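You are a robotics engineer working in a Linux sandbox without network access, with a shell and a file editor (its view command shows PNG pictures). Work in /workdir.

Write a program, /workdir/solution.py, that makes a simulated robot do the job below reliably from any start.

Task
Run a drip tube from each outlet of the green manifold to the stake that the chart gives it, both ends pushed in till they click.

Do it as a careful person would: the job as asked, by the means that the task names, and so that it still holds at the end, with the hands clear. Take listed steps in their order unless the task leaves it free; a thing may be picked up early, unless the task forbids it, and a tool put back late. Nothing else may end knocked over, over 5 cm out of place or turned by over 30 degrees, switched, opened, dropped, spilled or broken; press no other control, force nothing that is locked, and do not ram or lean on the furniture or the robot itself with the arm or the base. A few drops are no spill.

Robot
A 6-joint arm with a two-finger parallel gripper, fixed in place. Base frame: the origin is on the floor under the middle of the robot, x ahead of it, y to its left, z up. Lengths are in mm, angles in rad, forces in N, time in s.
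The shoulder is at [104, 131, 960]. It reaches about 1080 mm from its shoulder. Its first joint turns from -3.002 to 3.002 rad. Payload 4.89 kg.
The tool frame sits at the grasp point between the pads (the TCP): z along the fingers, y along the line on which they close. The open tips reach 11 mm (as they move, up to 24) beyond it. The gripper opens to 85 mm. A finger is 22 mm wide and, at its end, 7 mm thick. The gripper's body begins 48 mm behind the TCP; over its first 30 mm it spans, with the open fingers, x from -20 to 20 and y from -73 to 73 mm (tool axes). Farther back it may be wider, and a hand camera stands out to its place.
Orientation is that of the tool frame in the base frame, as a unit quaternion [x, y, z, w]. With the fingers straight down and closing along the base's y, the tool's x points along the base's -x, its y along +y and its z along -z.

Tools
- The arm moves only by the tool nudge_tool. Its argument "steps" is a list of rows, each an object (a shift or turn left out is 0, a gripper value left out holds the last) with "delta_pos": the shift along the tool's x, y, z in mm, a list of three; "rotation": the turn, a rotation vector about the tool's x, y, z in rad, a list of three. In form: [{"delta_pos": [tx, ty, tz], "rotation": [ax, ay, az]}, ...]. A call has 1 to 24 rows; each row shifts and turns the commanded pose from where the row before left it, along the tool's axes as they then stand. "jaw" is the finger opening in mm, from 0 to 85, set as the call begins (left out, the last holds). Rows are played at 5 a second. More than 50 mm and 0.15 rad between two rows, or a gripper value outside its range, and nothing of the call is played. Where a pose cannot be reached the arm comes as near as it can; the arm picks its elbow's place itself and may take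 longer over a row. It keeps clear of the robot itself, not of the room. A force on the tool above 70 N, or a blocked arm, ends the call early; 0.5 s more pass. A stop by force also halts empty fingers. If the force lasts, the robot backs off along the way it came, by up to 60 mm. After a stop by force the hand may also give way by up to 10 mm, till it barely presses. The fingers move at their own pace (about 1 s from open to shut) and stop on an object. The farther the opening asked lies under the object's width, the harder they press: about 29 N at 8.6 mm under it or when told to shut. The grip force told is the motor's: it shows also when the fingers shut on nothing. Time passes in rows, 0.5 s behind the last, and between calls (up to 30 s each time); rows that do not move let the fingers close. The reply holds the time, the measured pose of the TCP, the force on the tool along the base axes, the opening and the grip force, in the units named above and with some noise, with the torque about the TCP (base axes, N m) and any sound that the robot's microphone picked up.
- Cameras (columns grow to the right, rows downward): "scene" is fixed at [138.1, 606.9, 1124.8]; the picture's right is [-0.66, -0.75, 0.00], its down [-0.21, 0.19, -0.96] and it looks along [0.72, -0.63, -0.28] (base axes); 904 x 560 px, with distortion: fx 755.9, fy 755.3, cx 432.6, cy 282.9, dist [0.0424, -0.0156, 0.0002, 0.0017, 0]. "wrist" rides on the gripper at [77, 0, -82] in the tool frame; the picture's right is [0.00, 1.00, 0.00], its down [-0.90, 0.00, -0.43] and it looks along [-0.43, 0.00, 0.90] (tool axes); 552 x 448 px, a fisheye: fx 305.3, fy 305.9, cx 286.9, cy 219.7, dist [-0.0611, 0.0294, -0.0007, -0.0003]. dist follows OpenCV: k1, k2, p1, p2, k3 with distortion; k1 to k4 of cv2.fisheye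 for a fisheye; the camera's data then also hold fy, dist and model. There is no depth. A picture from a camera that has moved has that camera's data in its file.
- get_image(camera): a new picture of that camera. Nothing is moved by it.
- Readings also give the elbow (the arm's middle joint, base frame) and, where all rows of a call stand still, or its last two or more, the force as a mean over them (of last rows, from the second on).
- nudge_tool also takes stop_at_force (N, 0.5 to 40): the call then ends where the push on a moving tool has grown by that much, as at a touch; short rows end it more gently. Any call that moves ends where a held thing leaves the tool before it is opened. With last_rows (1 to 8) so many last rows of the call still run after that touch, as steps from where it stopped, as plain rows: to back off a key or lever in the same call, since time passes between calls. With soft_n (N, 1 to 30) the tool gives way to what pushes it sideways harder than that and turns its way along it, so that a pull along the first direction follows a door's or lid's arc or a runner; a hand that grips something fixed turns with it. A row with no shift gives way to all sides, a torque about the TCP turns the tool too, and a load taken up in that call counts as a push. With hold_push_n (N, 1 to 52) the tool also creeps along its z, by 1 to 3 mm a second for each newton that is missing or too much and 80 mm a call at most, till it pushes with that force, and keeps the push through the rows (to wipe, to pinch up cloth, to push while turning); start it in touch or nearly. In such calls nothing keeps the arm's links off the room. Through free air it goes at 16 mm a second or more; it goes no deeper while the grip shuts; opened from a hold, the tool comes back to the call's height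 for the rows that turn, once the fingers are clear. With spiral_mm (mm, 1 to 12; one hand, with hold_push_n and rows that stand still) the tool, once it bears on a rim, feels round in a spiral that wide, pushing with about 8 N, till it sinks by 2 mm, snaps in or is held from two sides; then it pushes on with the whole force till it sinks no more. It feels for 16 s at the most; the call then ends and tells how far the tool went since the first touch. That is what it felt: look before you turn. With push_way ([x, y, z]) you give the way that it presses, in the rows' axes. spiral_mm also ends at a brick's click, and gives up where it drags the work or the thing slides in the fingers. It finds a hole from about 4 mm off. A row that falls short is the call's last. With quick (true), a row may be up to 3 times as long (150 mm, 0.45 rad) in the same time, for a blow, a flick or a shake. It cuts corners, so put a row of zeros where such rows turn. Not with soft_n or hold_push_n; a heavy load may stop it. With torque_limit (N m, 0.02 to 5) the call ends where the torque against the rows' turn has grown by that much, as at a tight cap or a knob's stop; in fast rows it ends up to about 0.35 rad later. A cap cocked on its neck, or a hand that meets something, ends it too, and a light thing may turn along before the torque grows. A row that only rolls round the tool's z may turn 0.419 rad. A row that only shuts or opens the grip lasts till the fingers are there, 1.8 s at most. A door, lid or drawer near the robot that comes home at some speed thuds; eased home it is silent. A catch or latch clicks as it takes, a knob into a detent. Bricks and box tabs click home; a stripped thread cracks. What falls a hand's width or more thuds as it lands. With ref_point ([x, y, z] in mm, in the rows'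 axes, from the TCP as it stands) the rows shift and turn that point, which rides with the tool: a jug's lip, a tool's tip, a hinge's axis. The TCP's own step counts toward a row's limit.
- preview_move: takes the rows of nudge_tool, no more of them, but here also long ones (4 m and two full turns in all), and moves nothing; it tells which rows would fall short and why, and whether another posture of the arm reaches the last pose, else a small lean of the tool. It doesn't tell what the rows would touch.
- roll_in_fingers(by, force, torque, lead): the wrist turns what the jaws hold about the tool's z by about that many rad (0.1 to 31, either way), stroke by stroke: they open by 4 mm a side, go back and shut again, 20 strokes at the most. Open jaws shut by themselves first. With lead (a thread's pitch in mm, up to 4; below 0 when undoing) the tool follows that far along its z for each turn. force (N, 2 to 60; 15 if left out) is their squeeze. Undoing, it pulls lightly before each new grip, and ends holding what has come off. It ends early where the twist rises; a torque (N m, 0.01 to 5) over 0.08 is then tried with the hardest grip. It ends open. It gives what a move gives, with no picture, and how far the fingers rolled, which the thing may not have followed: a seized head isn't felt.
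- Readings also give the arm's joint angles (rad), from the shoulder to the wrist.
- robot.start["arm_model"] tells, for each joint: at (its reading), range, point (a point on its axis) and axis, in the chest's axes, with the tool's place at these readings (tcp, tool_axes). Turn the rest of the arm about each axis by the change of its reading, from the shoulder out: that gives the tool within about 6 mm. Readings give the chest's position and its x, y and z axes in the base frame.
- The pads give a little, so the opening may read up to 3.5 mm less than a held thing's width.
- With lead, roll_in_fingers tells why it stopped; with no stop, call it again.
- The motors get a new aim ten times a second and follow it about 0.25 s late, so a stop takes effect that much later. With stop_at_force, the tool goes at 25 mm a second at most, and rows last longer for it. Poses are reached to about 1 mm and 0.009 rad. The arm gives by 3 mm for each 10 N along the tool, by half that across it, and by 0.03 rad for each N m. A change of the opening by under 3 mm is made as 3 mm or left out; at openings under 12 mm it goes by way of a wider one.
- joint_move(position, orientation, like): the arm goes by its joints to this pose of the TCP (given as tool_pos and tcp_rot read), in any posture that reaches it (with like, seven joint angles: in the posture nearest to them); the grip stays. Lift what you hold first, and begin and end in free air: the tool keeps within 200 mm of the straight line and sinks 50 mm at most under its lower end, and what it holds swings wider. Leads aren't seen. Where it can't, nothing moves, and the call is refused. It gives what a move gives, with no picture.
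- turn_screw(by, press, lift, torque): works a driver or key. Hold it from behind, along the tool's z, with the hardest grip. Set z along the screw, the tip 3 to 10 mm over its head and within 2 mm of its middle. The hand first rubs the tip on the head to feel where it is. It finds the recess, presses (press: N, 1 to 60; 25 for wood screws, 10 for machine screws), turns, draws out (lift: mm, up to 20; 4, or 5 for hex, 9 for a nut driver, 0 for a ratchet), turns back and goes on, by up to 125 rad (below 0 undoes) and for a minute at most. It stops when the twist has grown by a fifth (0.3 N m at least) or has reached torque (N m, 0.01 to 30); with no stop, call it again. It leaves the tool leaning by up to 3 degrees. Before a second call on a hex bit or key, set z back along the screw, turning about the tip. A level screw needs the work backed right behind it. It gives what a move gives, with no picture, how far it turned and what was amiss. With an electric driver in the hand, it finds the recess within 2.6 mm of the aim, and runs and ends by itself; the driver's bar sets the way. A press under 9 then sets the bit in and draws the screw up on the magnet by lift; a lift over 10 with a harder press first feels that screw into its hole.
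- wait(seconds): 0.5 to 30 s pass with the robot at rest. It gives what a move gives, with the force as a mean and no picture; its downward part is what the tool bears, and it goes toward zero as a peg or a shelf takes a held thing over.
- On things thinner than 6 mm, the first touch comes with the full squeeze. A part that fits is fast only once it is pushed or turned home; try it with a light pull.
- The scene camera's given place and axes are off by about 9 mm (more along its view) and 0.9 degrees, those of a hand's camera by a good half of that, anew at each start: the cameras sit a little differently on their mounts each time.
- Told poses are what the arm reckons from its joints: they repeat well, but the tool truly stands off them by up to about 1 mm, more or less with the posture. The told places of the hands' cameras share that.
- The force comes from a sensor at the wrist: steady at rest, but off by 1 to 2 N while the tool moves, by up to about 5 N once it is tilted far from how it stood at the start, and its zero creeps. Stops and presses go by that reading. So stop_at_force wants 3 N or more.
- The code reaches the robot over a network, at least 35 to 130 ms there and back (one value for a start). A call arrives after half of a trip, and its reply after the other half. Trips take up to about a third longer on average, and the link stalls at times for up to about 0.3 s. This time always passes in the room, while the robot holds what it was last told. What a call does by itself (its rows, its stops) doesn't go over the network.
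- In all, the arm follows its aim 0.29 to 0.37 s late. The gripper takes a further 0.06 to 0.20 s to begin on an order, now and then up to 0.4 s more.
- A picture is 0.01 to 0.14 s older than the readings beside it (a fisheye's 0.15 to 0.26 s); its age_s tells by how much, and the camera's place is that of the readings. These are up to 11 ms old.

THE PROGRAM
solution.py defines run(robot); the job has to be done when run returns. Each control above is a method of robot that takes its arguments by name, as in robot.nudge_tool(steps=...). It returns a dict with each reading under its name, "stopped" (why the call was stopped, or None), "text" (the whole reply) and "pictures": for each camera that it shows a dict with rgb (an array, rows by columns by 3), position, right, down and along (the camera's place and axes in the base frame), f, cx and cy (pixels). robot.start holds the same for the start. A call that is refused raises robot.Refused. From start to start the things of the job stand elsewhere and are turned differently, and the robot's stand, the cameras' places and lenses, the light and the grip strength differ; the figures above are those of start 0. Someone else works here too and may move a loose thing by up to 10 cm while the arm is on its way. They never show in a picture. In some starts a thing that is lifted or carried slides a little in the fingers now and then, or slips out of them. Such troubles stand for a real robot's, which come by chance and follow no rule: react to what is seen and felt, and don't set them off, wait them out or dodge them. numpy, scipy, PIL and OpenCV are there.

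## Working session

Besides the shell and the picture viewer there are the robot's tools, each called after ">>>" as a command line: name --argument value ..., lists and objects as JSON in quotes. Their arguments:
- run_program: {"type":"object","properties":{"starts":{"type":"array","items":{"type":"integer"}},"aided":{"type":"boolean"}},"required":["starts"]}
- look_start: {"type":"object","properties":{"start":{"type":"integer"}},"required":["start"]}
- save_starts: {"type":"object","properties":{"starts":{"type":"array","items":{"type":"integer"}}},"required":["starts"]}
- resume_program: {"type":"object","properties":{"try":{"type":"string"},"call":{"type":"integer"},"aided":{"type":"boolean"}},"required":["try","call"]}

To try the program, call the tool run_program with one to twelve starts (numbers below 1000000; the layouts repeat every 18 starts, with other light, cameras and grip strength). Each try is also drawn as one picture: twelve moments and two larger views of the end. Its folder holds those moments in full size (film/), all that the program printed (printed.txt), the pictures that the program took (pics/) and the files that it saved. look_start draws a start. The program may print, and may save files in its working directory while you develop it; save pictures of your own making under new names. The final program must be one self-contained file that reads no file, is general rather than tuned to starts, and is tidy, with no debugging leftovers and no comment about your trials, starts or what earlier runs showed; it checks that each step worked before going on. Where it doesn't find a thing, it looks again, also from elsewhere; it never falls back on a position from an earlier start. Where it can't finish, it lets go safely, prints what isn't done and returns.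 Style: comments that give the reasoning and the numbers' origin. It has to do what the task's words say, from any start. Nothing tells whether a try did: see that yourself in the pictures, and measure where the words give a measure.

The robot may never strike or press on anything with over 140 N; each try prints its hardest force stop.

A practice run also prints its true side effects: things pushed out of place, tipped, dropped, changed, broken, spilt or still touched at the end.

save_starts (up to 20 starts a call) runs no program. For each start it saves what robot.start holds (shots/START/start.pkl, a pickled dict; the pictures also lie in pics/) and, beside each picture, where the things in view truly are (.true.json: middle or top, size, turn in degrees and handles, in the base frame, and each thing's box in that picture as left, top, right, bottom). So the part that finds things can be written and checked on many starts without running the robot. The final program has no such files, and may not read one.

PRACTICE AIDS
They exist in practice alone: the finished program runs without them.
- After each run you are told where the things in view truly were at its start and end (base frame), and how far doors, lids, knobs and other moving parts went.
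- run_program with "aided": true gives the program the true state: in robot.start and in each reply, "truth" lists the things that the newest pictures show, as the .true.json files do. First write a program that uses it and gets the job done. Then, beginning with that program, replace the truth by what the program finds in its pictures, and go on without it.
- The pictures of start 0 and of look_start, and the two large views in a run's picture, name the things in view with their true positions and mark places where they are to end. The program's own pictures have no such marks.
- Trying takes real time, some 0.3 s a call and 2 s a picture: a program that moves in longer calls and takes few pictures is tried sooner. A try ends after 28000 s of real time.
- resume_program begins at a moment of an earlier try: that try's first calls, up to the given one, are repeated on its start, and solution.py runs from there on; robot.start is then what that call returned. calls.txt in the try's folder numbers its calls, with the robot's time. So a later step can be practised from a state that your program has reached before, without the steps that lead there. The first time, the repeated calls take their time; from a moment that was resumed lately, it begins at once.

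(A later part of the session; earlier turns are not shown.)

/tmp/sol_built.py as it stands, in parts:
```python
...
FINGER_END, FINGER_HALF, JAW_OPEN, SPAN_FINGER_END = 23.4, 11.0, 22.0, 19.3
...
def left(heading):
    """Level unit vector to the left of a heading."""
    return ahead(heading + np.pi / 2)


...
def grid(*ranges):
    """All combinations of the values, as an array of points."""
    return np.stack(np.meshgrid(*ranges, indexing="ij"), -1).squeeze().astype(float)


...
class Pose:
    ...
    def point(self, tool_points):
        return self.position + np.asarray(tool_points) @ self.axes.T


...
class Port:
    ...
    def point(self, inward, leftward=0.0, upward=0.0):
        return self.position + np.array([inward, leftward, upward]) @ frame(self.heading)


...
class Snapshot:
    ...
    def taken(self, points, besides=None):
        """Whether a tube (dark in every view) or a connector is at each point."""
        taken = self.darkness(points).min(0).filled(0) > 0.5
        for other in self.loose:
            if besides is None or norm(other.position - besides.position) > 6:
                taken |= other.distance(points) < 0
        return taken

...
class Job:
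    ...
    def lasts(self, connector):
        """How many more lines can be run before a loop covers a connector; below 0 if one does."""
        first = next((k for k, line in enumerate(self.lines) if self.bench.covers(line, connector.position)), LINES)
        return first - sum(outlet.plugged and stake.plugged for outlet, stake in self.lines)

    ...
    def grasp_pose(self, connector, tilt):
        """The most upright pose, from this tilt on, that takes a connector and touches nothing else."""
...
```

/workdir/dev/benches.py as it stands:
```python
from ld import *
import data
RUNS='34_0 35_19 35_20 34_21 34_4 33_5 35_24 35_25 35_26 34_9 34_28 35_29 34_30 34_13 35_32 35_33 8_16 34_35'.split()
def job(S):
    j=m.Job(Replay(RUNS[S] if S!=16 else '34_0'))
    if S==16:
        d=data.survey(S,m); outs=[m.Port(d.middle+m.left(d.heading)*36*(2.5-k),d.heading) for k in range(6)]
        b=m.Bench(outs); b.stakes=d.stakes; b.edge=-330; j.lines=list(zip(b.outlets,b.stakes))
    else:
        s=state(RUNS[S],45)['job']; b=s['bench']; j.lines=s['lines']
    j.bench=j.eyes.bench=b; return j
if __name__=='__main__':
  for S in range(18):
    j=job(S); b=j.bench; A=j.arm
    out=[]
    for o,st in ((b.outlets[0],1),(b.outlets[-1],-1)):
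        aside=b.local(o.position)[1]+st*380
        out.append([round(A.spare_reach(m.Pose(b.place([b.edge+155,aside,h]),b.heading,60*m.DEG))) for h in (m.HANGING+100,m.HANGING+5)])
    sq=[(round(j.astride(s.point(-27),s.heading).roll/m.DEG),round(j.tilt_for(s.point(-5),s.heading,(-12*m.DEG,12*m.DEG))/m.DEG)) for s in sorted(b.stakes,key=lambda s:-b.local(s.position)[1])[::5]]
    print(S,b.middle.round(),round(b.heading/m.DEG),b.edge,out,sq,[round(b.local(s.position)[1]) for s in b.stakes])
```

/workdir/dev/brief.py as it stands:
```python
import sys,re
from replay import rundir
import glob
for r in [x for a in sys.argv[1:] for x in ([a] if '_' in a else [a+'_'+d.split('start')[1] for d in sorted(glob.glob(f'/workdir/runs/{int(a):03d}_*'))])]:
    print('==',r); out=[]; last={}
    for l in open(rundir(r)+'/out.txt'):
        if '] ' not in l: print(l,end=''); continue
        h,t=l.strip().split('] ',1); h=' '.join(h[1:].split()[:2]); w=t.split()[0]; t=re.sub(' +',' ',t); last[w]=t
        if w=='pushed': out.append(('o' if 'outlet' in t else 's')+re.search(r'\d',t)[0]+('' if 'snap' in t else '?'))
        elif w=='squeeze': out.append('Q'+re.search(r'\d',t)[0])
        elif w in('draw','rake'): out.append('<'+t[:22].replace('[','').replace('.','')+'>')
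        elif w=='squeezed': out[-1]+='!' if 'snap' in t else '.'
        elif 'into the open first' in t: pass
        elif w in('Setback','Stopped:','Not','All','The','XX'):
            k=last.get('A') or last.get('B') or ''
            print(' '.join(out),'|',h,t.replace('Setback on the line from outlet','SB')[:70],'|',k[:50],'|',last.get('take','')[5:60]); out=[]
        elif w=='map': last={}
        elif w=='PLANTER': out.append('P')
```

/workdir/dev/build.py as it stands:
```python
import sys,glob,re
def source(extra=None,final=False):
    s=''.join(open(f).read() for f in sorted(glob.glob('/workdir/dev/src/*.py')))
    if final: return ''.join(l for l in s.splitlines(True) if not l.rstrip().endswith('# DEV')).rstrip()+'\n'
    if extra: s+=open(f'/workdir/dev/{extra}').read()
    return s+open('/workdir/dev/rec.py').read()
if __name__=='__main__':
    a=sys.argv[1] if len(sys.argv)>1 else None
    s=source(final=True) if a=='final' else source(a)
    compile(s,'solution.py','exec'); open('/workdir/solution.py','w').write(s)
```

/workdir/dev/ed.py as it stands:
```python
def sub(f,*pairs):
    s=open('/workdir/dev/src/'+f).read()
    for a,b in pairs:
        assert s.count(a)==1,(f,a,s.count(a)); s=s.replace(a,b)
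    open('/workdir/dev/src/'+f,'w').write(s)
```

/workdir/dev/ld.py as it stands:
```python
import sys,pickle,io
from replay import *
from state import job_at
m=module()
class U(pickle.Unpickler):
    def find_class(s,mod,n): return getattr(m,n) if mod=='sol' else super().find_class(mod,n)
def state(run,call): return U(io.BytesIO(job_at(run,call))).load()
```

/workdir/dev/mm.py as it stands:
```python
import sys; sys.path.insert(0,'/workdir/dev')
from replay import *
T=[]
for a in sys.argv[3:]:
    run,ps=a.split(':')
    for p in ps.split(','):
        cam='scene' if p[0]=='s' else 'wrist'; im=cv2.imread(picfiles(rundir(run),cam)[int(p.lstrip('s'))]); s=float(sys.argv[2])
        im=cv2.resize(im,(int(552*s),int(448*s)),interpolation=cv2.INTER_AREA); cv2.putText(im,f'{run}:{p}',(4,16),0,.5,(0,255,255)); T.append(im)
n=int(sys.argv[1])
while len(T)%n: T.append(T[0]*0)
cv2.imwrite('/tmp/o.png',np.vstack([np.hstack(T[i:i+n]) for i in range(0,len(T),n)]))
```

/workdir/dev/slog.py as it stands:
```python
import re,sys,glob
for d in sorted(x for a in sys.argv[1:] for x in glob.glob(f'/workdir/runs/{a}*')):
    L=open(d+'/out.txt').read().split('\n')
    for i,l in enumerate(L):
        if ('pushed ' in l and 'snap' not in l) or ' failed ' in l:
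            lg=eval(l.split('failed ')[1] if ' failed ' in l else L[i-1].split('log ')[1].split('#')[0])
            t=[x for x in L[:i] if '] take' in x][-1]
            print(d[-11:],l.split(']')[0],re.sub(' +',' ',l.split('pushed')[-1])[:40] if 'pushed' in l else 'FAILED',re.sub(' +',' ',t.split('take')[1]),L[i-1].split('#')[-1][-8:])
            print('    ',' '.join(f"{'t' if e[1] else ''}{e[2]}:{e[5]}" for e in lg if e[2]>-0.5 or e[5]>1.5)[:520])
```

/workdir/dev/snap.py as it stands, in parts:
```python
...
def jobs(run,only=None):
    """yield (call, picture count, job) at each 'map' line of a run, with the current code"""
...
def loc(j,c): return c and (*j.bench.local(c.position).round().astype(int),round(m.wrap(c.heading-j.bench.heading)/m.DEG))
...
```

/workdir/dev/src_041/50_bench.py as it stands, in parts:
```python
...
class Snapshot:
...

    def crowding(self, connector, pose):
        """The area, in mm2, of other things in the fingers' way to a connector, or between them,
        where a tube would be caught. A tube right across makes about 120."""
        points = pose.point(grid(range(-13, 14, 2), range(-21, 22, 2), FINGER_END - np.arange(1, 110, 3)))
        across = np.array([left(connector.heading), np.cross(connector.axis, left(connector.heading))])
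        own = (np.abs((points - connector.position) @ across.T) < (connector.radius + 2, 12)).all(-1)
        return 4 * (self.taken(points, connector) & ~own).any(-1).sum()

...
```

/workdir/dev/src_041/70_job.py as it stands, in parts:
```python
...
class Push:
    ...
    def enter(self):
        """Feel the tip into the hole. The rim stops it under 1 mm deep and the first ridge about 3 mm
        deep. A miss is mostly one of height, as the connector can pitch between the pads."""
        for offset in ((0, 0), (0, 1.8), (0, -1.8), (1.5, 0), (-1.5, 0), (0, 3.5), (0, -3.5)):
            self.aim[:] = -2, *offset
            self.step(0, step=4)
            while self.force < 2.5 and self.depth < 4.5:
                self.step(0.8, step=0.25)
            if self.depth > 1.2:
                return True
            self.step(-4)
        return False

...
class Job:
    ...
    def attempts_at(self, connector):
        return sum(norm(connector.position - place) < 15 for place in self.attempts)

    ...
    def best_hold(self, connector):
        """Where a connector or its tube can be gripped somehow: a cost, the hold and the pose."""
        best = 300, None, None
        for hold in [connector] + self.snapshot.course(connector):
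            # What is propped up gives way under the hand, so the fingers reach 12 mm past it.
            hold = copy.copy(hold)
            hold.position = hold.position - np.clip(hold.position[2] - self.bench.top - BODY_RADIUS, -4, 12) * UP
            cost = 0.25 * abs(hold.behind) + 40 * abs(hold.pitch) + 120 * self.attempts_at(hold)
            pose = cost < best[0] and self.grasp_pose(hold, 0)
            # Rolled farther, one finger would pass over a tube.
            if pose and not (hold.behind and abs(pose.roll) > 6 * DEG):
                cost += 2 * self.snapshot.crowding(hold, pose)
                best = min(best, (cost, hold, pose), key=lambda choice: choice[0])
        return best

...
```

```bash
cd /workdir/dev; cat snap.py; cat replay.py | head -80; cat t_first.py
```

```text
from ld import *
import re,copy,time,cv2
def jobs(run,only=None):
    """yield (call, picture count, job) at each 'map' line of a run, with the current code"""
    d=rundir(run); L=open(d+'/out.txt').read().split('\n')
    c0=int(re.match(r'\[c(\d+)',[l for l in L if '] map' in l][0])[1])
    st=state(run,c0); R=Replay(run); j=m.Job(R); j.bench=j.eyes.bench=b=st['job']['bench']; j.lines=st['job']['lines']; j.eyes.mount=mount=st['mount']
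    files=picfiles(d,'wrist'); reads=[R.start]+[r for n,k,r in R.log if n=='get_image' and k['camera']=='wrist']
    allr=[R.start]+[r for n,k,r in R.log if 'wrist' in r['pictures']]; idx=[[i for i,a in enumerate(allr) if a is r][0] for r in reads]
    wood=b.place(m.grid(range(-290,-40,10),range(-550,550,10),0))
    def view(p):
        pic=load(files[idx[p]])
        if j.eyes.clear is None: j.eyes.clear=m.beside_hand(m.View(pic,mount),m.Pose.read([R.log[i-1][2] for i,e in enumerate(R.log) if e[2] is reads[p]][0]))
        return m.BenchView(pic,mount,wood,j.eyes.clear)
    j.view=view; k=-1
    for l in L:
        for port in b.outlets+b.stakes:
            if '] pushed '+port.name in l: port.plugged=True; port.clicked='snap' in l
            if 'come out of '+port.name in l: port.plugged=port.clicked=False
        if '] map' in l:
            k+=1; c,p=map(int,re.match(r'\[c(\d+) p(\d+)',l).groups())
            if only is None or only(k,c,j):
                j.snapshot=m.Snapshot(b,[view(q) for q in range(p-4,p+1)]); yield c,p,j
def loc(j,c): return c and (*j.bench.local(c.position).round().astype(int),round(m.wrap(c.heading-j.bench.heading)/m.DEG))
def ortho(j,scale=1.5):
    b=j.bench; P=b.place(m.grid(np.arange(110,-380,-1/scale),np.arange(500,-500,-1/scale),2.5)); V=j.snapshot.views
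    w=np.array([v.sees(P)*1e3-m.norm(P-v.position) for v in V]).argmax(0)
    im=np.take_along_axis(np.array([v.sample(P) for v in V]),w[None,...,None],0)[0].astype(np.uint8)[...,::-1].copy()
    px=lambda p:tuple(((np.array([500,110])-b.local(p)[[1,0]])*scale).round().astype(int).tolist())
    return im,px
import pickle,glob,cv2,numpy as np,types,sys
from build import source
np.set_printoptions(precision=2,suppress=True,linewidth=200,legacy='1.25')
def module(extra=None):
    m=types.ModuleType('sol'); s=source(extra); open('/tmp/sol_built.py','w').write(s); exec(compile(s,'/tmp/sol_built.py','exec'),m.__dict__); return m
class End(BaseException): pass
def rundir(run):
    a=str(run).split('_')
    return glob.glob(f'/workdir/runs/{int(a[0]):03d}_'+(f'start{a[1]}' if len(a)>1 else '*'))[0]
def picfiles(d,c): return sorted(glob.glob(f'{d}/pics/*_{c}.png'),key=lambda f:int(f.split('/')[-1].split('_')[0]))
def load(f):
    import json
    p=json.load(open(f[:-4]+'.json')); p={k:(np.array(v) if isinstance(v,list) else v) for k,v in p.items()}
    p['rgb']=np.ascontiguousarray(cv2.imread(f)[...,::-1]); return p
class Replay:
    class Refused(Exception): pass
    def __init__(s,run,until=10**9):
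        s.replay=True; s.dir=rundir(run); s.start,s.log=pickle.load(open(s.dir+'/log.pkl','rb')); s.i=0; s.until=until
        s.files={c:picfiles(s.dir,c) for c in ('scene','wrist')}; s.n={'scene':0,'wrist':0}; s.fill(s.start)
    def fill(s,r):
        for c,p in r['pictures'].items():
            p['rgb']=np.ascontiguousarray(cv2.imread(s.files[c][s.n[c]])[...,::-1]); s.n[c]+=1
    def __getattr__(s,name):
        def f(**k):
            if s.i>=min(len(s.log),s.until): raise End()
            n,kk,r=s.log[s.i]; s.i+=1
            if n!=name: print('DIVERGED at',s.i,n,name); raise End()
            r=dict(r); r['pictures']={c:dict(p) for c,p in r['pictures'].items()}; s.fill(r); return r
        return f
from snap import *
from benches import RUNS
class Stop(Exception): pass
for S in map(int,sys.argv[1:]):
    run=RUNS[S] if S!=16 else '38_34'
    for c,p,j in jobs(run,lambda k,c,j:k==0):
        b=j.bench; j.lines=sorted(j.lines,key=lambda line:(b.side(line[1]),abs(b.local(line[1].position)[1])))
        print('==',S,end=' '); con,far,r=j.choose_tube(); j.spot=j.open_spot(con.position,j.snapshot.course(con)[-1].position,r)
        def close_on(hold,pose,side): print('   hold',round(pose.tilt/m.DEG),round(pose.roll/m.DEG),'spot',loc(j,j.spot)); raise Stop
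        def come_down(pose,jaw): raise Stop
        j.close_on=close_on; j.come_down=come_down
        if r or not j.is_easy(con,j.grasp_pose(con,0)):
            try: print('   rivals',r,end=' '); j.draw_out(con,1)
            except (Stop,m.Trouble) as e: print(e,end='')
        break
```

```bash
cd /workdir/dev; cat > t_crowd2.py <<'E'
from snap import *
m.print=lambda *a,**k:None
def crowd(s,connector,pose,lo):
    points = pose.point(m.grid(range(-13, 14, 2), range(-21, 22, 2), m.FINGER_END - np.arange(lo, 110, 3)))
    across = np.array([m.left(connector.heading), np.cross(connector.axis, m.left(connector.heading))])
    own = (np.abs((points - connector.position) @ across.T) < (connector.radius + 2, 12)).all(-1)
    return 4 * (s.taken(points, connector) & ~own).any(-1).sum()
for run,cs in (('41_53',(627,657,687,717)),('41_49',(537,563,363))):
    for c,p,j in jobs(run,lambda k,c,j:c in cs):
        print(run,c)
        for con in j.snapshot.loose:
            pose=j.grasp_pose(con,0)
            print('   ',loc(j,con),j.lasts(con),pose and [crowd(j.snapshot,con,pose,lo) for lo in (1,10,16,22,30)])
E
python3 t_crowd2.py
```

```text
41_53 627
    (-43, -125, 6, -64) -4 [0, 0, 0, 0, 0]
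    (-105, 329, 6, 94) 1 [0, 0, 0, 0, 0]
    (-81, 215, 6, 77) -1 [164, 48, 8, 0, 0]
    (-134, -239, 6, -94) -3 [96, 96, 96, 96, 104]
41_53 657
    (-100, 350, 6, 84) 1 [0, 0, 0, 0, 0]
    (-102, 217, 6, 86) 0 [56, 16, 0, 0, 0]
    (-71, -94, 6, -60) -4 [96, 96, 96, 96, 116]
    (-134, -240, 6, -94) -3 [100, 100, 100, 100, 84]
41_53 687
    (-102, 332, 6, 79) 1 [0, 0, 0, 0, 0]
    (-128, 242, 6, 80) 0 [228, 68, 16, 0, 0]
    (-131, -211, 6, -101) -4 [0, 0, 0, 0, 0]
    (-105, -119, 6, -70) -4 [224, 216, 152, 132, 136]
41_53 717
    (-110, 232, 6, 63) 0 [184, 60, 8, 0, 0]
    (-86, 322, 6, 81) 1 [0, 0, 0, 0, 0]
    (-95, -109, 6, -61) -4 [276, 212, 200, 180, 172]
    (-106, -209, 6, -84) -4 [40, 40, 40, 40, 36]
41_49 537
    (-97, 200, 6, 80) 0 [108, 0, 0, 0, 0]
    (-181, 255, 6, 84) 1 [0, 0, 0, 0, 0]
    (-115, 304, 6, 86) 1 [0, 0, 0, 0, 0]
    (-117, -257, 6, -95) -2 [32, 32, 32, 32, 32]
    (-229, -199, 6, -88) 3 [0, 0, 0, 0, 0]
    (-130, -154, 6, -93) -3 [204, 40, 40, 36, 36]
41_49 563
    (-96, 199, 6, 80) 0 [120, 0, 0, 0, 0]
    (-114, 304, 6, 86) 1 [0, 0, 0, 0, 0]
    (-181, 255, 6, 84) 1 [0, 0, 0, 0, 0]
    (-117, -256, 6, -96) -2 [156, 156, 156, 156, 160]
    (-229, -199, 6, -88) 3 [0, 0, 0, 0, 0]
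    (-130, -154, 6, -93) -3 [204, 56, 44, 40, 40]
    (-35, -233, 6, -172) -3 None
```

```bash
cd /workdir/dev; cat > e42.py <<'E'
from ed import sub
sub('50_bench.py',
('''    def crowding(self, connector, pose):
        """The area, in mm2, of other things in the fingers' way to a connector, or between them,
        where a tube would be caught. A tube right across makes about 120."""
        points = pose.point(grid(range(-13, 14, 2), range(-21, 22, 2), FINGER_END - np.arange(1, 110, 3)))''',
'''    def crowding(self, connector, pose, above=1):
        """The area, in mm2, of other things in the fingers' way to a connector or between them, from
        `above` mm over the fingertips on. A tube right across makes about 120."""
        points = pose.point(grid(range(-13, 14, 2), range(-21, 22, 2), FINGER_END - np.arange(above, 110, 3)))'''))
sub('70_job.py',
('''        for offset in ((0, 0), (0, 1.8), (0, -1.8), (1.5, 0), (-1.5, 0), (0, 3.5), (0, -3.5)):
''','''        rim = 0.0
        for offset in ((0, 0), (0, 1.8), (0, -1.8), (1.5, 0), (-1.5, 0), (0, 3.5), (0, -3.5), (0, 0)):
'''),
('''            if self.depth > 1.2:
                return True
''','''            if self.depth > rim + 1.3:
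                return True
            rim = min(rim, self.depth)
'''),
('''            cost = 0.25 * abs(hold.behind) + 40 * abs(hold.pitch) + 120 * self.attempts_at(hold)
''','''            cost = 0.4 * abs(hold.behind) + 40 * abs(hold.pitch) + 120 * self.attempts_at(hold) + 50 * (self.lasts(hold) < 0)
'''),
('''                cost += 2 * self.snapshot.crowding(hold, pose)
''','''                # Fingers that come to stand on another tube still catch a connector, but not a tube.
                cost += (2 if hold.behind else 0.2) * crowding(hold, pose) + 1.5 * crowding(hold, pose, 20)
'''),
('''        best = 300, None, None
''','''        best, crowding = (350, None, None), self.snapshot.crowding
'''))
E
python3 e42.py; python3 build.py; python3 t_first.py 0 1 3 4 5 7 9 12 15 16 2>&1 | cut -c1-200
```

```text
== 0 A [-60. 264.   6.] [ -62. -194.    6.] 106 0 wait 4 [3, 3, 4, 4, 6, 6]
== 1 A [-43. 199.   6.] [ -72. -221.    6.] 79 0 wait 3 [3, 3, 4, 4, 6, 6]
== 3 A [-168.  211.    6.] [-103. -242.    6.] 92 0 wait 3 [3, 3, 4, 5, 6, 6]
== 4 A [-171.  137.    6.] [-138. -315.    6.] 92 0 wait 3 [3, 3, 4, 4, 6, 6]
== 5 A [-46. 266.   6.] [-165. -159.    6.] 105 0 wait 4 [3, 3, 4, 4, 4, 6]
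== 7 A [-65. 290.   6.] [ -57. -168.    6.] 106 0 wait 4 [3, 3, 4, 6, 6, 6]
== 9 A [-106.  190.    6.] [ -85. -262.    6.] 86 0 wait 3 [3, 3, 4, 4, 6, 6]
== 12 A [-53. 146.   6.] [ -13. -294.    6.] 80 0 wait 3 [3, 3, 4, 4, 4, 6]
== 15 A [-76. 236.   6.] [-125. -219.    6.] 83 0 wait 3 [3, 3, 3, 3, 5, 6]
== 16 A [-119.  149.    6.] [-115. -309.    6.] 87 0 wait 3 [3, 3, 5, 6, 6, 6]
```

```bash
cd /workdir/dev; python3 - <<'E'
from ed import sub
sub('70_job.py',('rim = min(rim, self.depth)\n','rim = np.clip(self.depth, -0.8, rim)\n'))
E
python3 build.py; cp -r src src_042
```

```text
(no output)
```

>>> run_program --starts '[36,37,39,40,41,43,45,48]'

```text
start 36: the program ran to its end; ended at 2201 s after 877 calls; force stops 0; side effects: none; picture: runs/042_start36/film.png
truly, at the start (base frame, mm): drip tube middle [716.0, -46.0, 739.0]; tube connector middle [725.0, 184.0, 743.0], turned 10.0 degrees; tube connector middle [705.0, -276.0, 743.0], turned -175.0 degrees; drip tube middle [695.0, 66.0, 739.0]; tube connector middle [707.0, 293.0, 743.0], turned -168.0 degrees; tube connector middle [618.0, -144.0, 743.0], turned -33.0 degrees; drip tube middle [804.0, 2.0, 743.0]; tube connector middle [787.0, 232.0, 743.0], turned -168.0 degrees; tube connector middle [826.0, -227.0, 743.0], turned -6.0 degrees; drip tube middle [881.0, 228.0, 739.0]; tube connector middle [771.0, 413.0, 743.0], turned -137.0 degrees; tube connector middle [880.0, 8.0, 743.0], turned -15.0 degrees; drip tube middle [794.0, 95.0, 739.0]; tube connector middle [768.0, 325.0, 743.0], turned 14.0 degrees; tube connector middle [808.0, -135.0, 743.0], turned 170.0 degrees; drip tube middle [849.0, 76.0, 739.0]
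truly, at the end (base frame, mm): drip tube middle [807.0, 146.0, 773.0]; tube connector middle [902.0, 25.0, 776.0], turned -78.0 degrees; tube connector middle [912.0, 239.0, 838.0], turned 99.0 degrees; drip tube middle [824.0, 252.0, 792.0]; tube connector middle [901.0, 97.0, 776.0], turned 89.0 degrees; tube connector middle [933.0, 381.0, 838.0], turned 82.0 degrees; drip tube middle [795.0, -53.0, 772.0]; tube connector middle [902.0, 61.0, 776.0], turned 85.0 degrees; tube connector middle [894.0, -151.0, 838.0], turned -110.0 degrees; drip tube middle [803.0, 229.0, 776.0]; tube connector middle [899.0, 133.0, 776.0], turned 73.0 degrees; tube connector middle [923.0, 310.0, 838.0], turned 87.0 degrees; drip tube middle [789.0, -167.0, 788.0]; tube connector middle [906.0, -47.0, 776.0], turned -80.0 degrees; tube connector middle [882.0, -294.0, 838.0], turned -98.0 degrees; drip tube middle [788.0, -116.0, 779.0]

start 37: the program ran to its end; ended at 1976 s after 778 calls; force stops 0; side effects: none; picture: runs/042_start37/film.png
truly, at the start (base frame, mm): drip tube middle [588.0, 99.0, 735.0]; tube connector middle [630.0, 314.0, 739.0], turned -27.0 degrees; tube connector middle [648.0, -115.0, 739.0], turned -146.0 degrees; drip tube middle [782.0, 197.0, 735.0]; tube connector middle [701.0, 413.0, 738.0], turned 112.0 degrees; tube connector middle [862.0, -20.0, 738.0], turned -178.0 degrees; drip tube middle [712.0, 61.0, 735.0]; tube connector middle [659.0, 284.0, 738.0], turned 6.0 degrees; tube connector middle [746.0, -165.0, 738.0], turned -169.0 degrees; drip tube middle [762.0, 89.0, 735.0]; tube connector middle [709.0, 312.0, 738.0], turned 43.0 degrees; tube connector middle [773.0, -140.0, 738.0], turned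 127.0 degrees; drip tube middle [796.0, -19.0, 735.0]; tube connector middle [779.0, 211.0, 744.0], turned 93.0 degrees; tube connector middle [814.0, -249.0, 738.0], turned 24.0 degrees; drip tube middle [782.0, 61.0, 741.0]
truly, at the end (base frame, mm): drip tube middle [769.0, 270.0, 783.0]; tube connector middle [874.0, 137.0, 772.0], turned -78.0 degrees; tube connector middle [858.0, 420.0, 834.0], turned 106.0 degrees; drip tube middle [764.0, 252.0, 773.0]; tube connector middle [869.0, 172.0, 772.0], turned 55.0 degrees; tube connector middle [876.0, 350.0, 834.0], turned 111.0 degrees; drip tube middle [786.0, 167.0, 771.0]; tube connector middle [882.0, 65.0, 772.0], turned -81.0 degrees; tube connector middle [895.0, 281.0, 834.0], turned 117.0 degrees; drip tube middle [785.0, -140.0, 788.0]; tube connector middle [890.0, -7.0, 772.0], turned -58.0 degrees; tube connector middle [889.0, -257.0, 834.0], turned -89.0 degrees; drip tube middle [778.0, -90.0, 776.0]; tube connector middle [887.0, 29.0, 772.0], turned -72.0 degrees; tube connector middle [883.0, -185.0, 834.0], turned -89.0 degrees; drip tube middle [775.0, -22.0, 768.0]

start 39: the program ran to its end; ended at 2120 s after 844 calls; force stops 0; side effects: none; picture: runs/042_start39/film.png
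truly, at the start (base frame, mm): drip tube middle [644.0, -108.0, 743.0]; tube connector middle [629.0, 114.0, 746.0], turned 15.0 degrees; tube connector middle [741.0, -312.0, 746.0], turned -166.0 degrees; drip tube middle [710.0, 74.0, 743.0]; tube connector middle [690.0, 305.0, 746.0], turned 147.0 degrees; tube connector middle [727.0, -156.0, 746.0], turned 166.0 degrees; drip tube middle [851.0, -142.0, 743.0]; tube connector middle [865.0, 89.0, 746.0], turned 138.0 degrees; tube connector middle [845.0, -373.0, 746.0], turned 45.0 degrees; drip tube middle [853.0, 95.0, 744.0]; tube connector middle [835.0, 321.0, 746.0], turned -2.0 degrees; tube connector middle [875.0, -133.0, 746.0], turned -156.0 degrees; drip tube middle [760.0, -40.0, 743.0]; tube connector middle [731.0, 190.0, 746.0], turned 110.0 degrees; tube connector middle [803.0, -266.0, 746.0], turned 28.0 degrees; drip tube middle [827.0, -1.0, 743.0]
truly, at the end (base frame, mm): drip tube middle [800.0, 181.0, 796.0]; tube connector middle [891.0, 32.0, 779.0], turned -81.0 degrees; tube connector middle [900.0, 320.0, 841.0], turned 95.0 degrees; drip tube middle [784.0, 164.0, 784.0]; tube connector middle [891.0, 68.0, 779.0], turned 63.0 degrees; tube connector middle [897.0, 248.0, 841.0], turned 96.0 degrees; drip tube middle [791.0, 72.0, 777.0]; tube connector middle [892.0, -40.0, 780.0], turned 93.0 degrees; tube connector middle [895.0, 176.0, 841.0], turned 93.0 degrees; drip tube middle [788.0, -245.0, 796.0]; tube connector middle [893.0, -112.0, 779.0], turned -87.0 degrees; tube connector middle [892.0, -351.0, 841.0], turned -86.0 degrees; drip tube middle [781.0, -118.0, 773.0]; tube connector middle [891.0, -4.0, 779.0], turned 86.0 degrees; tube connector middle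 [874.0, -208.0, 841.0], turned -102.0 degrees; drip tube middle [781.0, -184.0, 784.0]

start 40: the program ran to its end; ended at 2109 s after 838 calls; force stops 0; side effects: none; picture: runs/042_start40/film.png
truly, at the start (base frame, mm): drip tube middle [719.0, -15.0, 738.0]; tube connector middle [688.0, 211.0, 740.0], turned -162.0 degrees; tube connector middle [685.0, -236.0, 740.0], turned -23.0 degrees; drip tube middle [707.0, 91.0, 736.0]; tube connector middle [730.0, 321.0, 740.0], turned 126.0 degrees; tube connector middle [681.0, -138.0, 740.0], turned 154.0 degrees; drip tube middle [779.0, -47.0, 737.0]; tube connector middle [767.0, 183.0, 740.0], turned 5.0 degrees; tube connector middle [786.0, -274.0, 740.0], turned -159.0 degrees; drip tube middle [904.0, 91.0, 736.0]; tube connector middle [907.0, 322.0, 740.0], turned 160.0 degrees; tube connector middle [898.0, -140.0, 740.0], turned 3.0 degrees; drip tube middle [836.0, -32.0, 738.0]; tube connector middle [888.0, 190.0, 740.0], turned -144.0 degrees; tube connector middle [844.0, -257.0, 740.0], turned 176.0 degrees; drip tube middle [837.0, 141.0, 737.0]
truly, at the end (base frame, mm): drip tube middle [830.0, 247.0, 789.0]; tube connector middle [914.0, 95.0, 773.0], turned -86.0 degrees; tube connector middle [937.0, 382.0, 835.0], turned 90.0 degrees; drip tube middle [820.0, 141.0, 772.0]; tube connector middle [913.0, 22.0, 773.0], turned 83.0 degrees; tube connector middle [933.0, 238.0, 835.0], turned 95.0 degrees; drip tube middle [810.0, -51.0, 769.0]; tube connector middle [914.0, 58.0, 773.0], turned -88.0 degrees; tube connector middle [912.0, -153.0, 835.0], turned -99.0 degrees; drip tube middle [816.0, 225.0, 776.0]; tube connector middle [915.0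, 130.0, 773.0], turned 83.0 degrees; tube connector middle [935.0, 310.0, 835.0], turned 92.0 degrees; drip tube middle [807.0, -175.0, 785.0]; tube connector middle [913.0, -50.0, 773.0], turned -81.0 degrees; tube connector middle [911.0, -297.0, 835.0], turned -93.0 degrees; drip tube middle [806.0, -126.0, 777.0]

start 41: the program ran to its end; ended at 2176 s after 897 calls; force stops 0; side effects: none; picture: runs/042_start41/film.png
truly, at the start (base frame, mm): drip tube middle [711.0, 42.0, 743.0]; tube connector middle [727.0, 270.0, 746.0], turned 176.0 degrees; tube connector middle [659.0, -182.0, 747.0], turned 153.0 degrees; drip tube middle [842.0, 226.0, 746.0]; tube connector middle [782.0, 449.0, 747.0], turned 18.0 degrees; tube connector middle [861.0, 4.0, 747.0], turned 170.0 degrees; drip tube middle [685.0, 38.0, 746.0]; tube connector middle [763.0, 234.0, 747.0], turned -65.0 degrees; tube connector middle [694.0, -178.0, 747.0], turned -135.0 degrees; drip tube middle [782.0, 120.0, 743.0]; tube connector middle [742.0, 338.0, 746.0], turned -164.0 degrees; tube connector middle [745.0, -105.0, 746.0], turned 24.0 degrees; drip tube middle [845.0, 57.0, 745.0]; tube connector middle [918.0, 273.0, 747.0], turned 177.0 degrees; tube connector middle [826.0, -170.0, 747.0], turned 1.0 degrees; drip tube middle [836.0, 115.0, 746.0]
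truly, at the end (base frame, mm): drip tube middle [820.0, 261.0, 779.0]; tube connector middle [906.0, 155.0, 780.0], turned 55.0 degrees; tube connector middle [947.0, 333.0, 842.0], turned 96.0 degrees; drip tube middle [832.0, 272.0, 791.0]; tube connector middle [902.0, 119.0, 780.0], turned -95.0 degrees; tube connector middle [950.0, 405.0, 842.0], turned -91.0 degrees; drip tube middle [826.0, 161.0, 780.0]; tube connector middle [897.0, 47.0, 780.0], turned -94.0 degrees; tube connector middle [946.0, 261.0, 842.0], turned -103.0 degrees; drip tube middle [769.0, -93.0, 785.0]; tube connector middle [894.0, 12.0, 780.0], turned 71.0 degrees; tube connector middle [856.0, -206.0, 842.0], turned -145.0 degrees; drip tube middle [767.0, -142.0, 795.0]; tube connector middle [890.0, -24.0, 780.0], turned -93.0 degrees; tube connector middle [851.0, -278.0, 842.0], turned -95.0 degrees; drip tube middle [779.0, -21.0, 775.0]

start 43: the program ran to its end; ended at 2449 s after 1039 calls; force stops 0; side effects: none; picture: runs/042_start43/film.png
truly, at the start (base frame, mm): drip tube middle [618.0, 23.0, 737.0]; tube connector middle [645.0, 249.0, 740.0], turned 128.0 degrees; tube connector middle [642.0, -205.0, 740.0], turned -175.0 degrees; drip tube middle [682.0, 198.0, 737.0]; tube connector middle [646.0, 423.0, 740.0], turned -175.0 degrees; tube connector middle [656.0, -27.0, 740.0], turned 151.0 degrees; drip tube middle [754.0, 82.0, 737.0]; tube connector middle [732.0, 312.0, 740.0], turned 143.0 degrees; tube connector middle [777.0, -148.0, 740.0], turned 96.0 degrees; drip tube middle [753.0, 210.0, 740.0]; tube connector middle [663.0, 420.0, 740.0], turned 10.0 degrees; tube connector middle [801.0, -10.0, 740.0], turned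 -161.0 degrees; drip tube middle [841.0, 0.0, 737.0]; tube connector middle [845.0, 230.0, 740.0], turned 115.0 degrees; tube connector middle [808.0, -227.0, 740.0], turned 4.0 degrees; drip tube middle [829.0, 197.0, 737.0]
truly, at the end (base frame, mm): drip tube middle [771.0, -75.0, 788.0]; tube connector middle [878.0, 47.0, 773.0], turned -4.0 degrees; tube connector middle [876.0, -192.0, 835.0], turned -89.0 degrees; drip tube middle [763.0, 325.0, 777.0]; tube connector middle [872.0, 227.0, 773.0], turned -11.0 degrees; tube connector middle [871.0, 412.0, 835.0], turned 94.0 degrees; drip tube middle [770.0, 233.0, 770.0]; tube connector middle [876.0, 119.0, 773.0], turned -78.0 degrees; tube connector middle [865.0, 340.0, 835.0], turned 93.0 degrees; drip tube middle [784.0, 340.0, 794.0]; tube connector middle [874.0, 191.0, 774.0], turned -89.0 degrees; tube connector middle [877.0, 484.0, 835.0], turned -95.0 degrees; drip tube middle [766.0, -27.0, 778.0]; tube connector middle [878.0, 83.0, 773.0], turned 85.0 degrees; tube connector middle [870.0, -121.0, 835.0], turned -89.0 degrees; drip tube middle [766.0, 41.0, 769.0]

start 45: the program ran to its end; ended at 2077 s after 833 calls; force stops 0; side effects: none; picture: runs/042_start45/film.png
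truly, at the start (base frame, mm): drip tube middle [624.0, 13.0, 744.0]; tube connector middle [595.0, 237.0, 748.0], turned 166.0 degrees; tube connector middle [563.0, -189.0, 748.0], turned -55.0 degrees; drip tube middle [608.0, 164.0, 746.0]; tube connector middle [649.0, 391.0, 748.0], turned 0.0 degrees; tube connector middle [559.0, -61.0, 748.0], turned 40.0 degrees; drip tube middle [719.0, -1.0, 747.0]; tube connector middle [793.0, 215.0, 748.0], turned -23.0 degrees; tube connector middle [645.0, -202.0, 749.0], turned -169.0 degrees; drip tube middle [706.0, 121.0, 746.0]; tube connector middle [736.0, 350.0, 748.0], turned -9.0 degrees; tube connector middle [674.0, -106.0, 747.0], turned 160.0 degrees; drip tube middle [714.0, 31.0, 744.0]; tube connector middle [697.0, 258.0, 747.0], turned -11.0 degrees; tube connector middle [722.0, -198.0, 748.0], turned -177.0 degrees; drip tube middle [773.0, 93.0, 744.0]
truly, at the end (base frame, mm): drip tube middle [723.0, 272.0, 793.0]; tube connector middle [792.0, 121.0, 781.0], turned 76.0 degrees; tube connector middle [842.0, 406.0, 843.0], turned 92.0 degrees; drip tube middle [711.0, 262.0, 783.0]; tube connector middle [792.0, 157.0, 781.0], turned -80.0 degrees; tube connector middle [842.0, 335.0, 843.0], turned 97.0 degrees; drip tube middle [683.0, -22.0, 777.0]; tube connector middle [793.0, 85.0, 781.0], turned -89.0 degrees; tube connector middle [772.0, -111.0, 843.0], turned -90.0 degrees; drip tube middle [715.0, 163.0, 781.0]; tube connector middle [793.0, 49.0, 781.0], turned 49.0 degrees; tube connector middle [842.0, 263.0, 843.0], turned 101.0 degrees; drip tube middle [675.0, -92.0, 785.0]; tube connector middle [794.0, 13.0, 781.0], turned -88.0 degrees; tube connector middle [774.0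, -183.0, 843.0], turned -92.0 degrees; drip tube middle [679.0, -136.0, 795.0]

start 48: the program ran to its end; ended at 2571 s after 1015 calls; force stops 0; side effects: none; picture: runs/042_start48/film.png
truly, at the start (base frame, mm): drip tube middle [606.0, -107.0, 740.0]; tube connector middle [596.0, 120.0, 742.0], turned 167.0 degrees; tube connector middle [647.0, -332.0, 742.0], turned 0.0 degrees; drip tube middle [632.0, -28.0, 739.0]; tube connector middle [688.0, 196.0, 742.0], turned 168.0 degrees; tube connector middle [602.0, -256.0, 742.0], turned 45.0 degrees; drip tube middle [670.0, -94.0, 739.0]; tube connector middle [728.0, 125.0, 742.0], turned -10.0 degrees; tube connector middle [684.0, -320.0, 742.0], turned -175.0 degrees; drip tube middle [764.0, 56.0, 740.0]; tube connector middle [802.0, 278.0, 742.0], turned -165.0 degrees; tube connector middle [726.0, -172.0, 742.0], turned -6.0 degrees; drip tube middle [776.0, -95.0, 743.0]; tube connector middle [811.0, 130.0, 742.0], turned -14.0 degrees; tube connector middle [810.0, -316.0, 743.0], turned -130.0 degrees; drip tube middle [775.0, -12.0, 739.0]
truly, at the end (base frame, mm): drip tube middle [752.0, 168.0, 783.0]; tube connector middle [844.0, 32.0, 775.0], turned 42.0 degrees; tube connector middle [854.0, 310.0, 837.0], turned 101.0 degrees; drip tube middle [720.0, -227.0, 788.0]; tube connector middle [831.0, -112.0, 775.0], turned -55.0 degrees; tube connector middle [814.0, -360.0, 837.0], turned -101.0 degrees; drip tube middle [729.0, -110.0, 771.0]; tube connector middle [840.0, -4.0, 775.0], turned -49.0 degrees; tube connector middle [822.0, -216.0, 837.0], turned -95.0 degrees; drip tube middle [753.0, 79.0, 773.0]; tube connector middle [838.0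, -40.0, 775.0], turned -89.0 degrees; tube connector middle [875.0, 168.0, 837.0], turned 107.0 degrees; drip tube middle [720.0, -178.0, 779.0]; tube connector middle [834.0, -76.0, 775.0], turned -91.0 degrees; tube connector middle [818.0, -288.0, 837.0], turned -98.0 degrees; drip tube middle [743.0, 159.0, 781.0]
```

```bash
cd /workdir/dev; python3 brief.py 42 | cut -c1-330; python3 slog.py 042 | cut -c1-600
```

```text
== 42_36
o3 s3 o5 s5 o6 s6 o4 s4 o1 s1 o2 s2? P Q2! | c877 p166 All lines are run, and every end has clicked. |  | 
== 42_37
o3 s3 o5 s5 o6 s6 o4 s4 o1 s1 o2 s2 | c778 p148 All lines are run, and every end has clicked. |  | 
== 42_39
o3 s3 o5 s5? P o6 P s6 P o4 P s4 P o1 P s1 P o2 P s2 P Q5! | c844 p166 All lines are run, and every end has clicked. |  | 
== 42_40
o3 s3 o5 s5 o6 s6 o4 s4 <draw 6 0 -20 280 6> o1 s1 o2 s2 | c838 p156 All lines are run, and every end has clicked. |  | 
== 42_41
o3 s3 o5 s5 o6 s6 o4 s4 o1 s1 | c701 p131 SB 2: the connector did not go in. | A [-157. 370. 6.] [-44. -63. 6.] 41 0 wait 1 [1] | True 12.7 [-0.6 -0. 1.51] tilt 4 roll 0 collar -19.25
o2 <draw 9 0 -222 364 6> s2? P Q2! | c897 p175 All lines are run, and every end has clicked. |  | 
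== 42_43
o3 s3 <draw 0 0 -38 92 6]> o5 s5 o6 s6 <draw 13 0 -149 176 > <draw 14 0 -108 200 > o4 <draw 39 0 -205 308 > | c547 p121 SB 4: the hand was stopped on its way down. | B (array([-206., 308., 6.]), 88) [ 6.86 19.7 30.52 | 
<draw 43 99 -207 209> s4? P <draw 39 0 -183 298 > | c673 p149 SB 1: the fingers did not get hold of one thing alone. | A [-183. 301. 6.] [-137. -140. 6.] 300 36 wait 2 [ | True 0.0 [-0.02 0. 13.73] tilt 4 roll 0 collar None
P <draw 52 91 -168 217> P o1 P s1 P o2 P s2? P Q4.! Q2.! | c1039 p225 All lines are run, and every end has clicked. |  | 
== 42_45
o3 s3 o5 s5 o6 s6 o4 s4 o1 s1 o2 s2 | c833 p156 All lines are run, and every end has clicked. |  | 
== 42_48
o3 s3? P o5 P s5 P o6 P s6 P | c472 p93 SB 4: the connector sits badly in the fingers. | A [-74. 294. 6.] [-111. -157. 6.] 102 0 wait 1 [1, | True 12.7 [-0.14 -0. 3.84] tilt 4 roll -10 collar -18.2
P | c562 p103 SB 4: the connector did not go in. | A [-117. 321. 6.] [-108. -131. 6.] -138 0 wait 2 [ | True 12.7 [ 0.08 -0. 1.01] tilt 4 roll 0 collar -17.75
P o4 P s4 P o1 P s1 P o2 P s2 P Q3! | c1015 p187 All lines are run, and every end has clicked. |  | 
042_start36 [c833 p151 2118s  the stake of line 2 12.4 slid 5.5 [10.9  True 12.9 [-0.84 0. 1.03] tilt 22 roll 0 collar -18.5  -14 20
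     0.1:0.3 1.5:0.5 1.5:0.5 2.7:1.6 2.9:3.1 t4.0:3.6 t3.9:1.3 t4.5:3.3 t4.8:3.0 t5.5:1.8 t5.9:2.8 t7.6:0.0 t7.8:0.7 t8.6:1.9 t8.9:3.8 t9.1:2.9 t9.5:5.4 t9.6:5.0 t10.1:5.6 t10.4:7.8 t10.5:7.7 t11.7:4.5 t12.4:6.0
042_start39 [c300 p59 768s  the stake of line 5 10.3 slid -0.25 [10  True 12.8 [ 0.42 -0. 1.01] tilt 4 roll 0 collar -19.0  -20 20
     0.4:1.0 0.9:3.0 0.3:0.1 0.4:2.9 0.3:0.1 1.2:-0.0 1.5:0.9 2.1:2.7 t3.0:2.3 t3.6:0.3 t4.6:-0.1 t5.4:0.2 t5.6:3.3 t5.7:4.2 t5.7:3.3 t6.1:3.5 t6.6:5.7 t7.1:5.4 t7.5:5.3 t7.9:5.5 t8.3:7.4 t8.8:9.9 t9.6:4.4 t10.3:5.5
042_start41 [c699 p131 1726s FAILED  True 12.7 [-0.6 -0. 1.51] tilt 4 roll 0 collar -19.25 23 0.  ]
     -2.0:3.3 -2.0:4.7 -2.0:2.8 -1.9:4.4 -1.7:2.7 -1.9:2.5 -1.9:5.2 -1.8:2.8 -1.9:3.0
042_start41 [c853 p160 2095s  the stake of line 2 12.5 slid -0.25 [11  False 12.7 [-1.01 0. -0.72] tilt 26 roll 0 collar -20.75  -16 20
     -0.0:0.5 0.3:0.5 1.5:0.5 2.4:0.6 2.5:1.8 3.0:3.3 t3.4:1.3 t3.7:1.4 t4.5:3.3 t4.6:1.2 t6.0:-0.1 t6.4:-0.5 t7.3:0.1 t7.6:3.1 t7.9:2.8 t8.1:3.1 t8.7:1.9 t9.0:4.6 t9.7:4.6 t11.3:3.5 t12.5:3.2
042_start43 [c647 p140 1564s  the stake of line 4 11.4 slid 1.0 [10.0  False 12.8 [ 1.06 0. -1.55] tilt 4 roll 0 collar -20.75  -20 20
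     -0.4:-0.5 1.1:0.6 1.1:0.6 1.9:1.0 1.9:2.7 t2.1:0.9 t3.0:0.2 t4.2:1.3 t4.7:0.6 t5.3:2.8 t6.0:0.7 t6.7:0.3 t6.8:4.5 t7.0:4.9 t7.0:2.6 t7.4:4.9 t8.0:5.6 t8.6:4.9 t9.3:5.4 t9.9:6.0 t10.5:6.2 t11.4:6.0
042_start43 [c969 p204 2308s  the stake of line 2 11.7 slid -1.5 [12.  True 12.8 [0.23 0. 1.1 ] tilt 22 roll 0 collar -20.25  -16 20
     -0.4:0.2 0.8:-0.2 0.8:-0.2 1.1:2.1 1.2:5.4 0.3:-0.4 0.3:-0.4 1.1:1.5 1.2:2.8 0.0:-0.2 0.0:-0.2 1.3:0.5 1.3:0.5 1.4:4.0 t2.7:-0.1 t3.5:-0.1 t4.1:0.4 t4.5:0.1 t5.1:1.8 t6.4:-1.6 t6.8:0.2 t7.4:2.2 t7.7:2.8 t8.2:3.2 t8.6:5.3 t8.7:5.7 t9.0:5.4 t9.2:5.7 t9.6:5.3 t10.6:5.5 t11.2:5.3 t11.7:4.8
042_start48 [c163 p38 411s  the stake of line 3 11.4 slid 1.0 [10.9  True 12.7 [-0.11 0. 1.16] tilt 4 roll 0 collar -19.5  -20 20
     0.1:0.3 1.0:0.3 1.4:0.3 2.3:1.7 3.2:3.0 t3.5:1.1 t3.9:1.5 t4.5:4.3 t4.7:3.5 t5.6:0.4 t6.3:0.5 t6.8:0.7 t7.5:3.5 t7.5:3.4 t8.0:3.4 t8.0:3.8 t8.4:6.3 t8.4:5.8 t8.6:8.1 t8.5:6.2 t8.9:8.0 t11.4:2.4
042_start48 [c560 p103 1422s FAILED  True 12.7 [ 0.08 -0. 1.01] tilt 4 roll 0 collar -17.75 02 0.  ]
     -0.3:0.1 0.0:0.7 0.5:3.3 -0.0:1.2 0.3:0.6 0.7:4.2 -0.4:1.4 -0.2:2.7 0.3:1.2 0.5:2.9 -0.1:-0.0 -0.1:-0.1 0.5:1.9 0.5:3.2 -1.1:1.9 -1.1:5.4 -1.1:3.1 0.1:0.5 0.5:3.2
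```

```bash
cd /workdir/dev; grep -n "before outlet 2\|before outlet 4" ../runs/042_start41/out.txt ../runs/042_start48/out.txt; grep "c699 " ../runs/042_start41/out.txt | cut -c1-1200; python3 mm.py 2 1.3 42_41:130,131 42_48:102,103
```

```text
../runs/042_start41/out.txt:62:[c435 p89 1097s] before outlet 4 -0.25 [-0.37  0.02  0.  ]
../runs/042_start41/out.txt:96:[c674 p131 1681s] before outlet 2 -1.75 [1.   0.23 0.  ]
../runs/042_start41/out.txt:106:[c739 p140 1839s] before outlet 2 -0.25 [0.43 0.09 0.  ]
../runs/042_start48/out.txt:98:[c511 p103 1327s] before outlet 4 0.5 [0.21 0.02 0.  ]
../runs/042_start48/out.txt:114:[c603 p113 1552s] before outlet 4 0.25 [0.14 0.12 0.  ]
../runs/042_start48/out.txt:172:[c873 p159 2240s] before outlet 2 -0.5 [0.24 0.02 0.  ]
[c699 p131 1726s]   failed [(-2.0, 0, -2.2, 0.7, 0.0, 0.1, -0.1, 0.2), (-1.2, 0, -2.0, 0.2, 0.1, 3.3, 0.7, -0.4), (-5.2, 0, -4.6, 0.1, 0.0, -0.0, -0.1, 0.1), (-2.0, 0, -1.9, -0.1, 0.8, 0.1, -0.4, 0.1), (-1.2, 0, -2.0, 0.3, 1.4, 4.7, 0.1, -0.3), (-5.2, 0, -5.0, -0.0, 1.6, -0.1, -0.2, 0.1), (-2.0, 0, -2.1, -0.2, -2.5, 0.1, -0.0, -0.1), (-1.2, 0, -2.0, -0.2, -2.4, 2.8, 1.4, -0.7), (-5.2, 0, -5.3, -0.5, -2.2, -0.2, 0.1, -0.2), (-2.0, 0, -2.2, 1.8, -0.6, 0.4, 0.0, -0.1), (-1.2, 0, -1.9, 1.7, -0.4, 4.4, 0.1, -1.1), (-5.2, 0, -5.3, 1.2, 0.5, -0.1, -0.1, 0.1), (-2.0, 0, -1.7, -0.9, -0.3, 0.5, -0.4, -0.0), (-1.2, 0, -1.7, -1.1, -0.3, 2.7, -1.6, -0.3), (-5.2, 0, -5.7, -1.7, -0.3, -0.2, -0.0, 0.2), (-2.0, 0, -2.1, -0.2, 3.3, 0.0, -0.1, 0.2), (-1.2, 0, -1.9, 0.1, 3.3, 2.5, 1.0, -0.1), (-0.4, 0, -1.9, 0.0, 3.3, 5.2, 0.2, -0.4), (-4.4, 0, -4.5, -0.1, 3.2, -0.2, -0.1, 0.1), (-2.0, 0, -1.9, -0.5, -3.7, 0.1, 0.0, -0.3), (-1.2, 0, -1.8, -0.5, -3.5, 2.8, 1.4, -0.9), (-5.2, 0, -4.7, -0.1, -3.6, 0.1, -0.2, -0.1), (-2.0, 0, -1.9,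 -0.2, 0.1, 0.2, -0.1, 0.5), (-1.2, 0, -1.9, 0.1, 0.1, 3.0, 1.1, 0.0), (-5.2, 0, -5.5, -0.3, 0.1, -0.1, -0.1, 0.2)]
```

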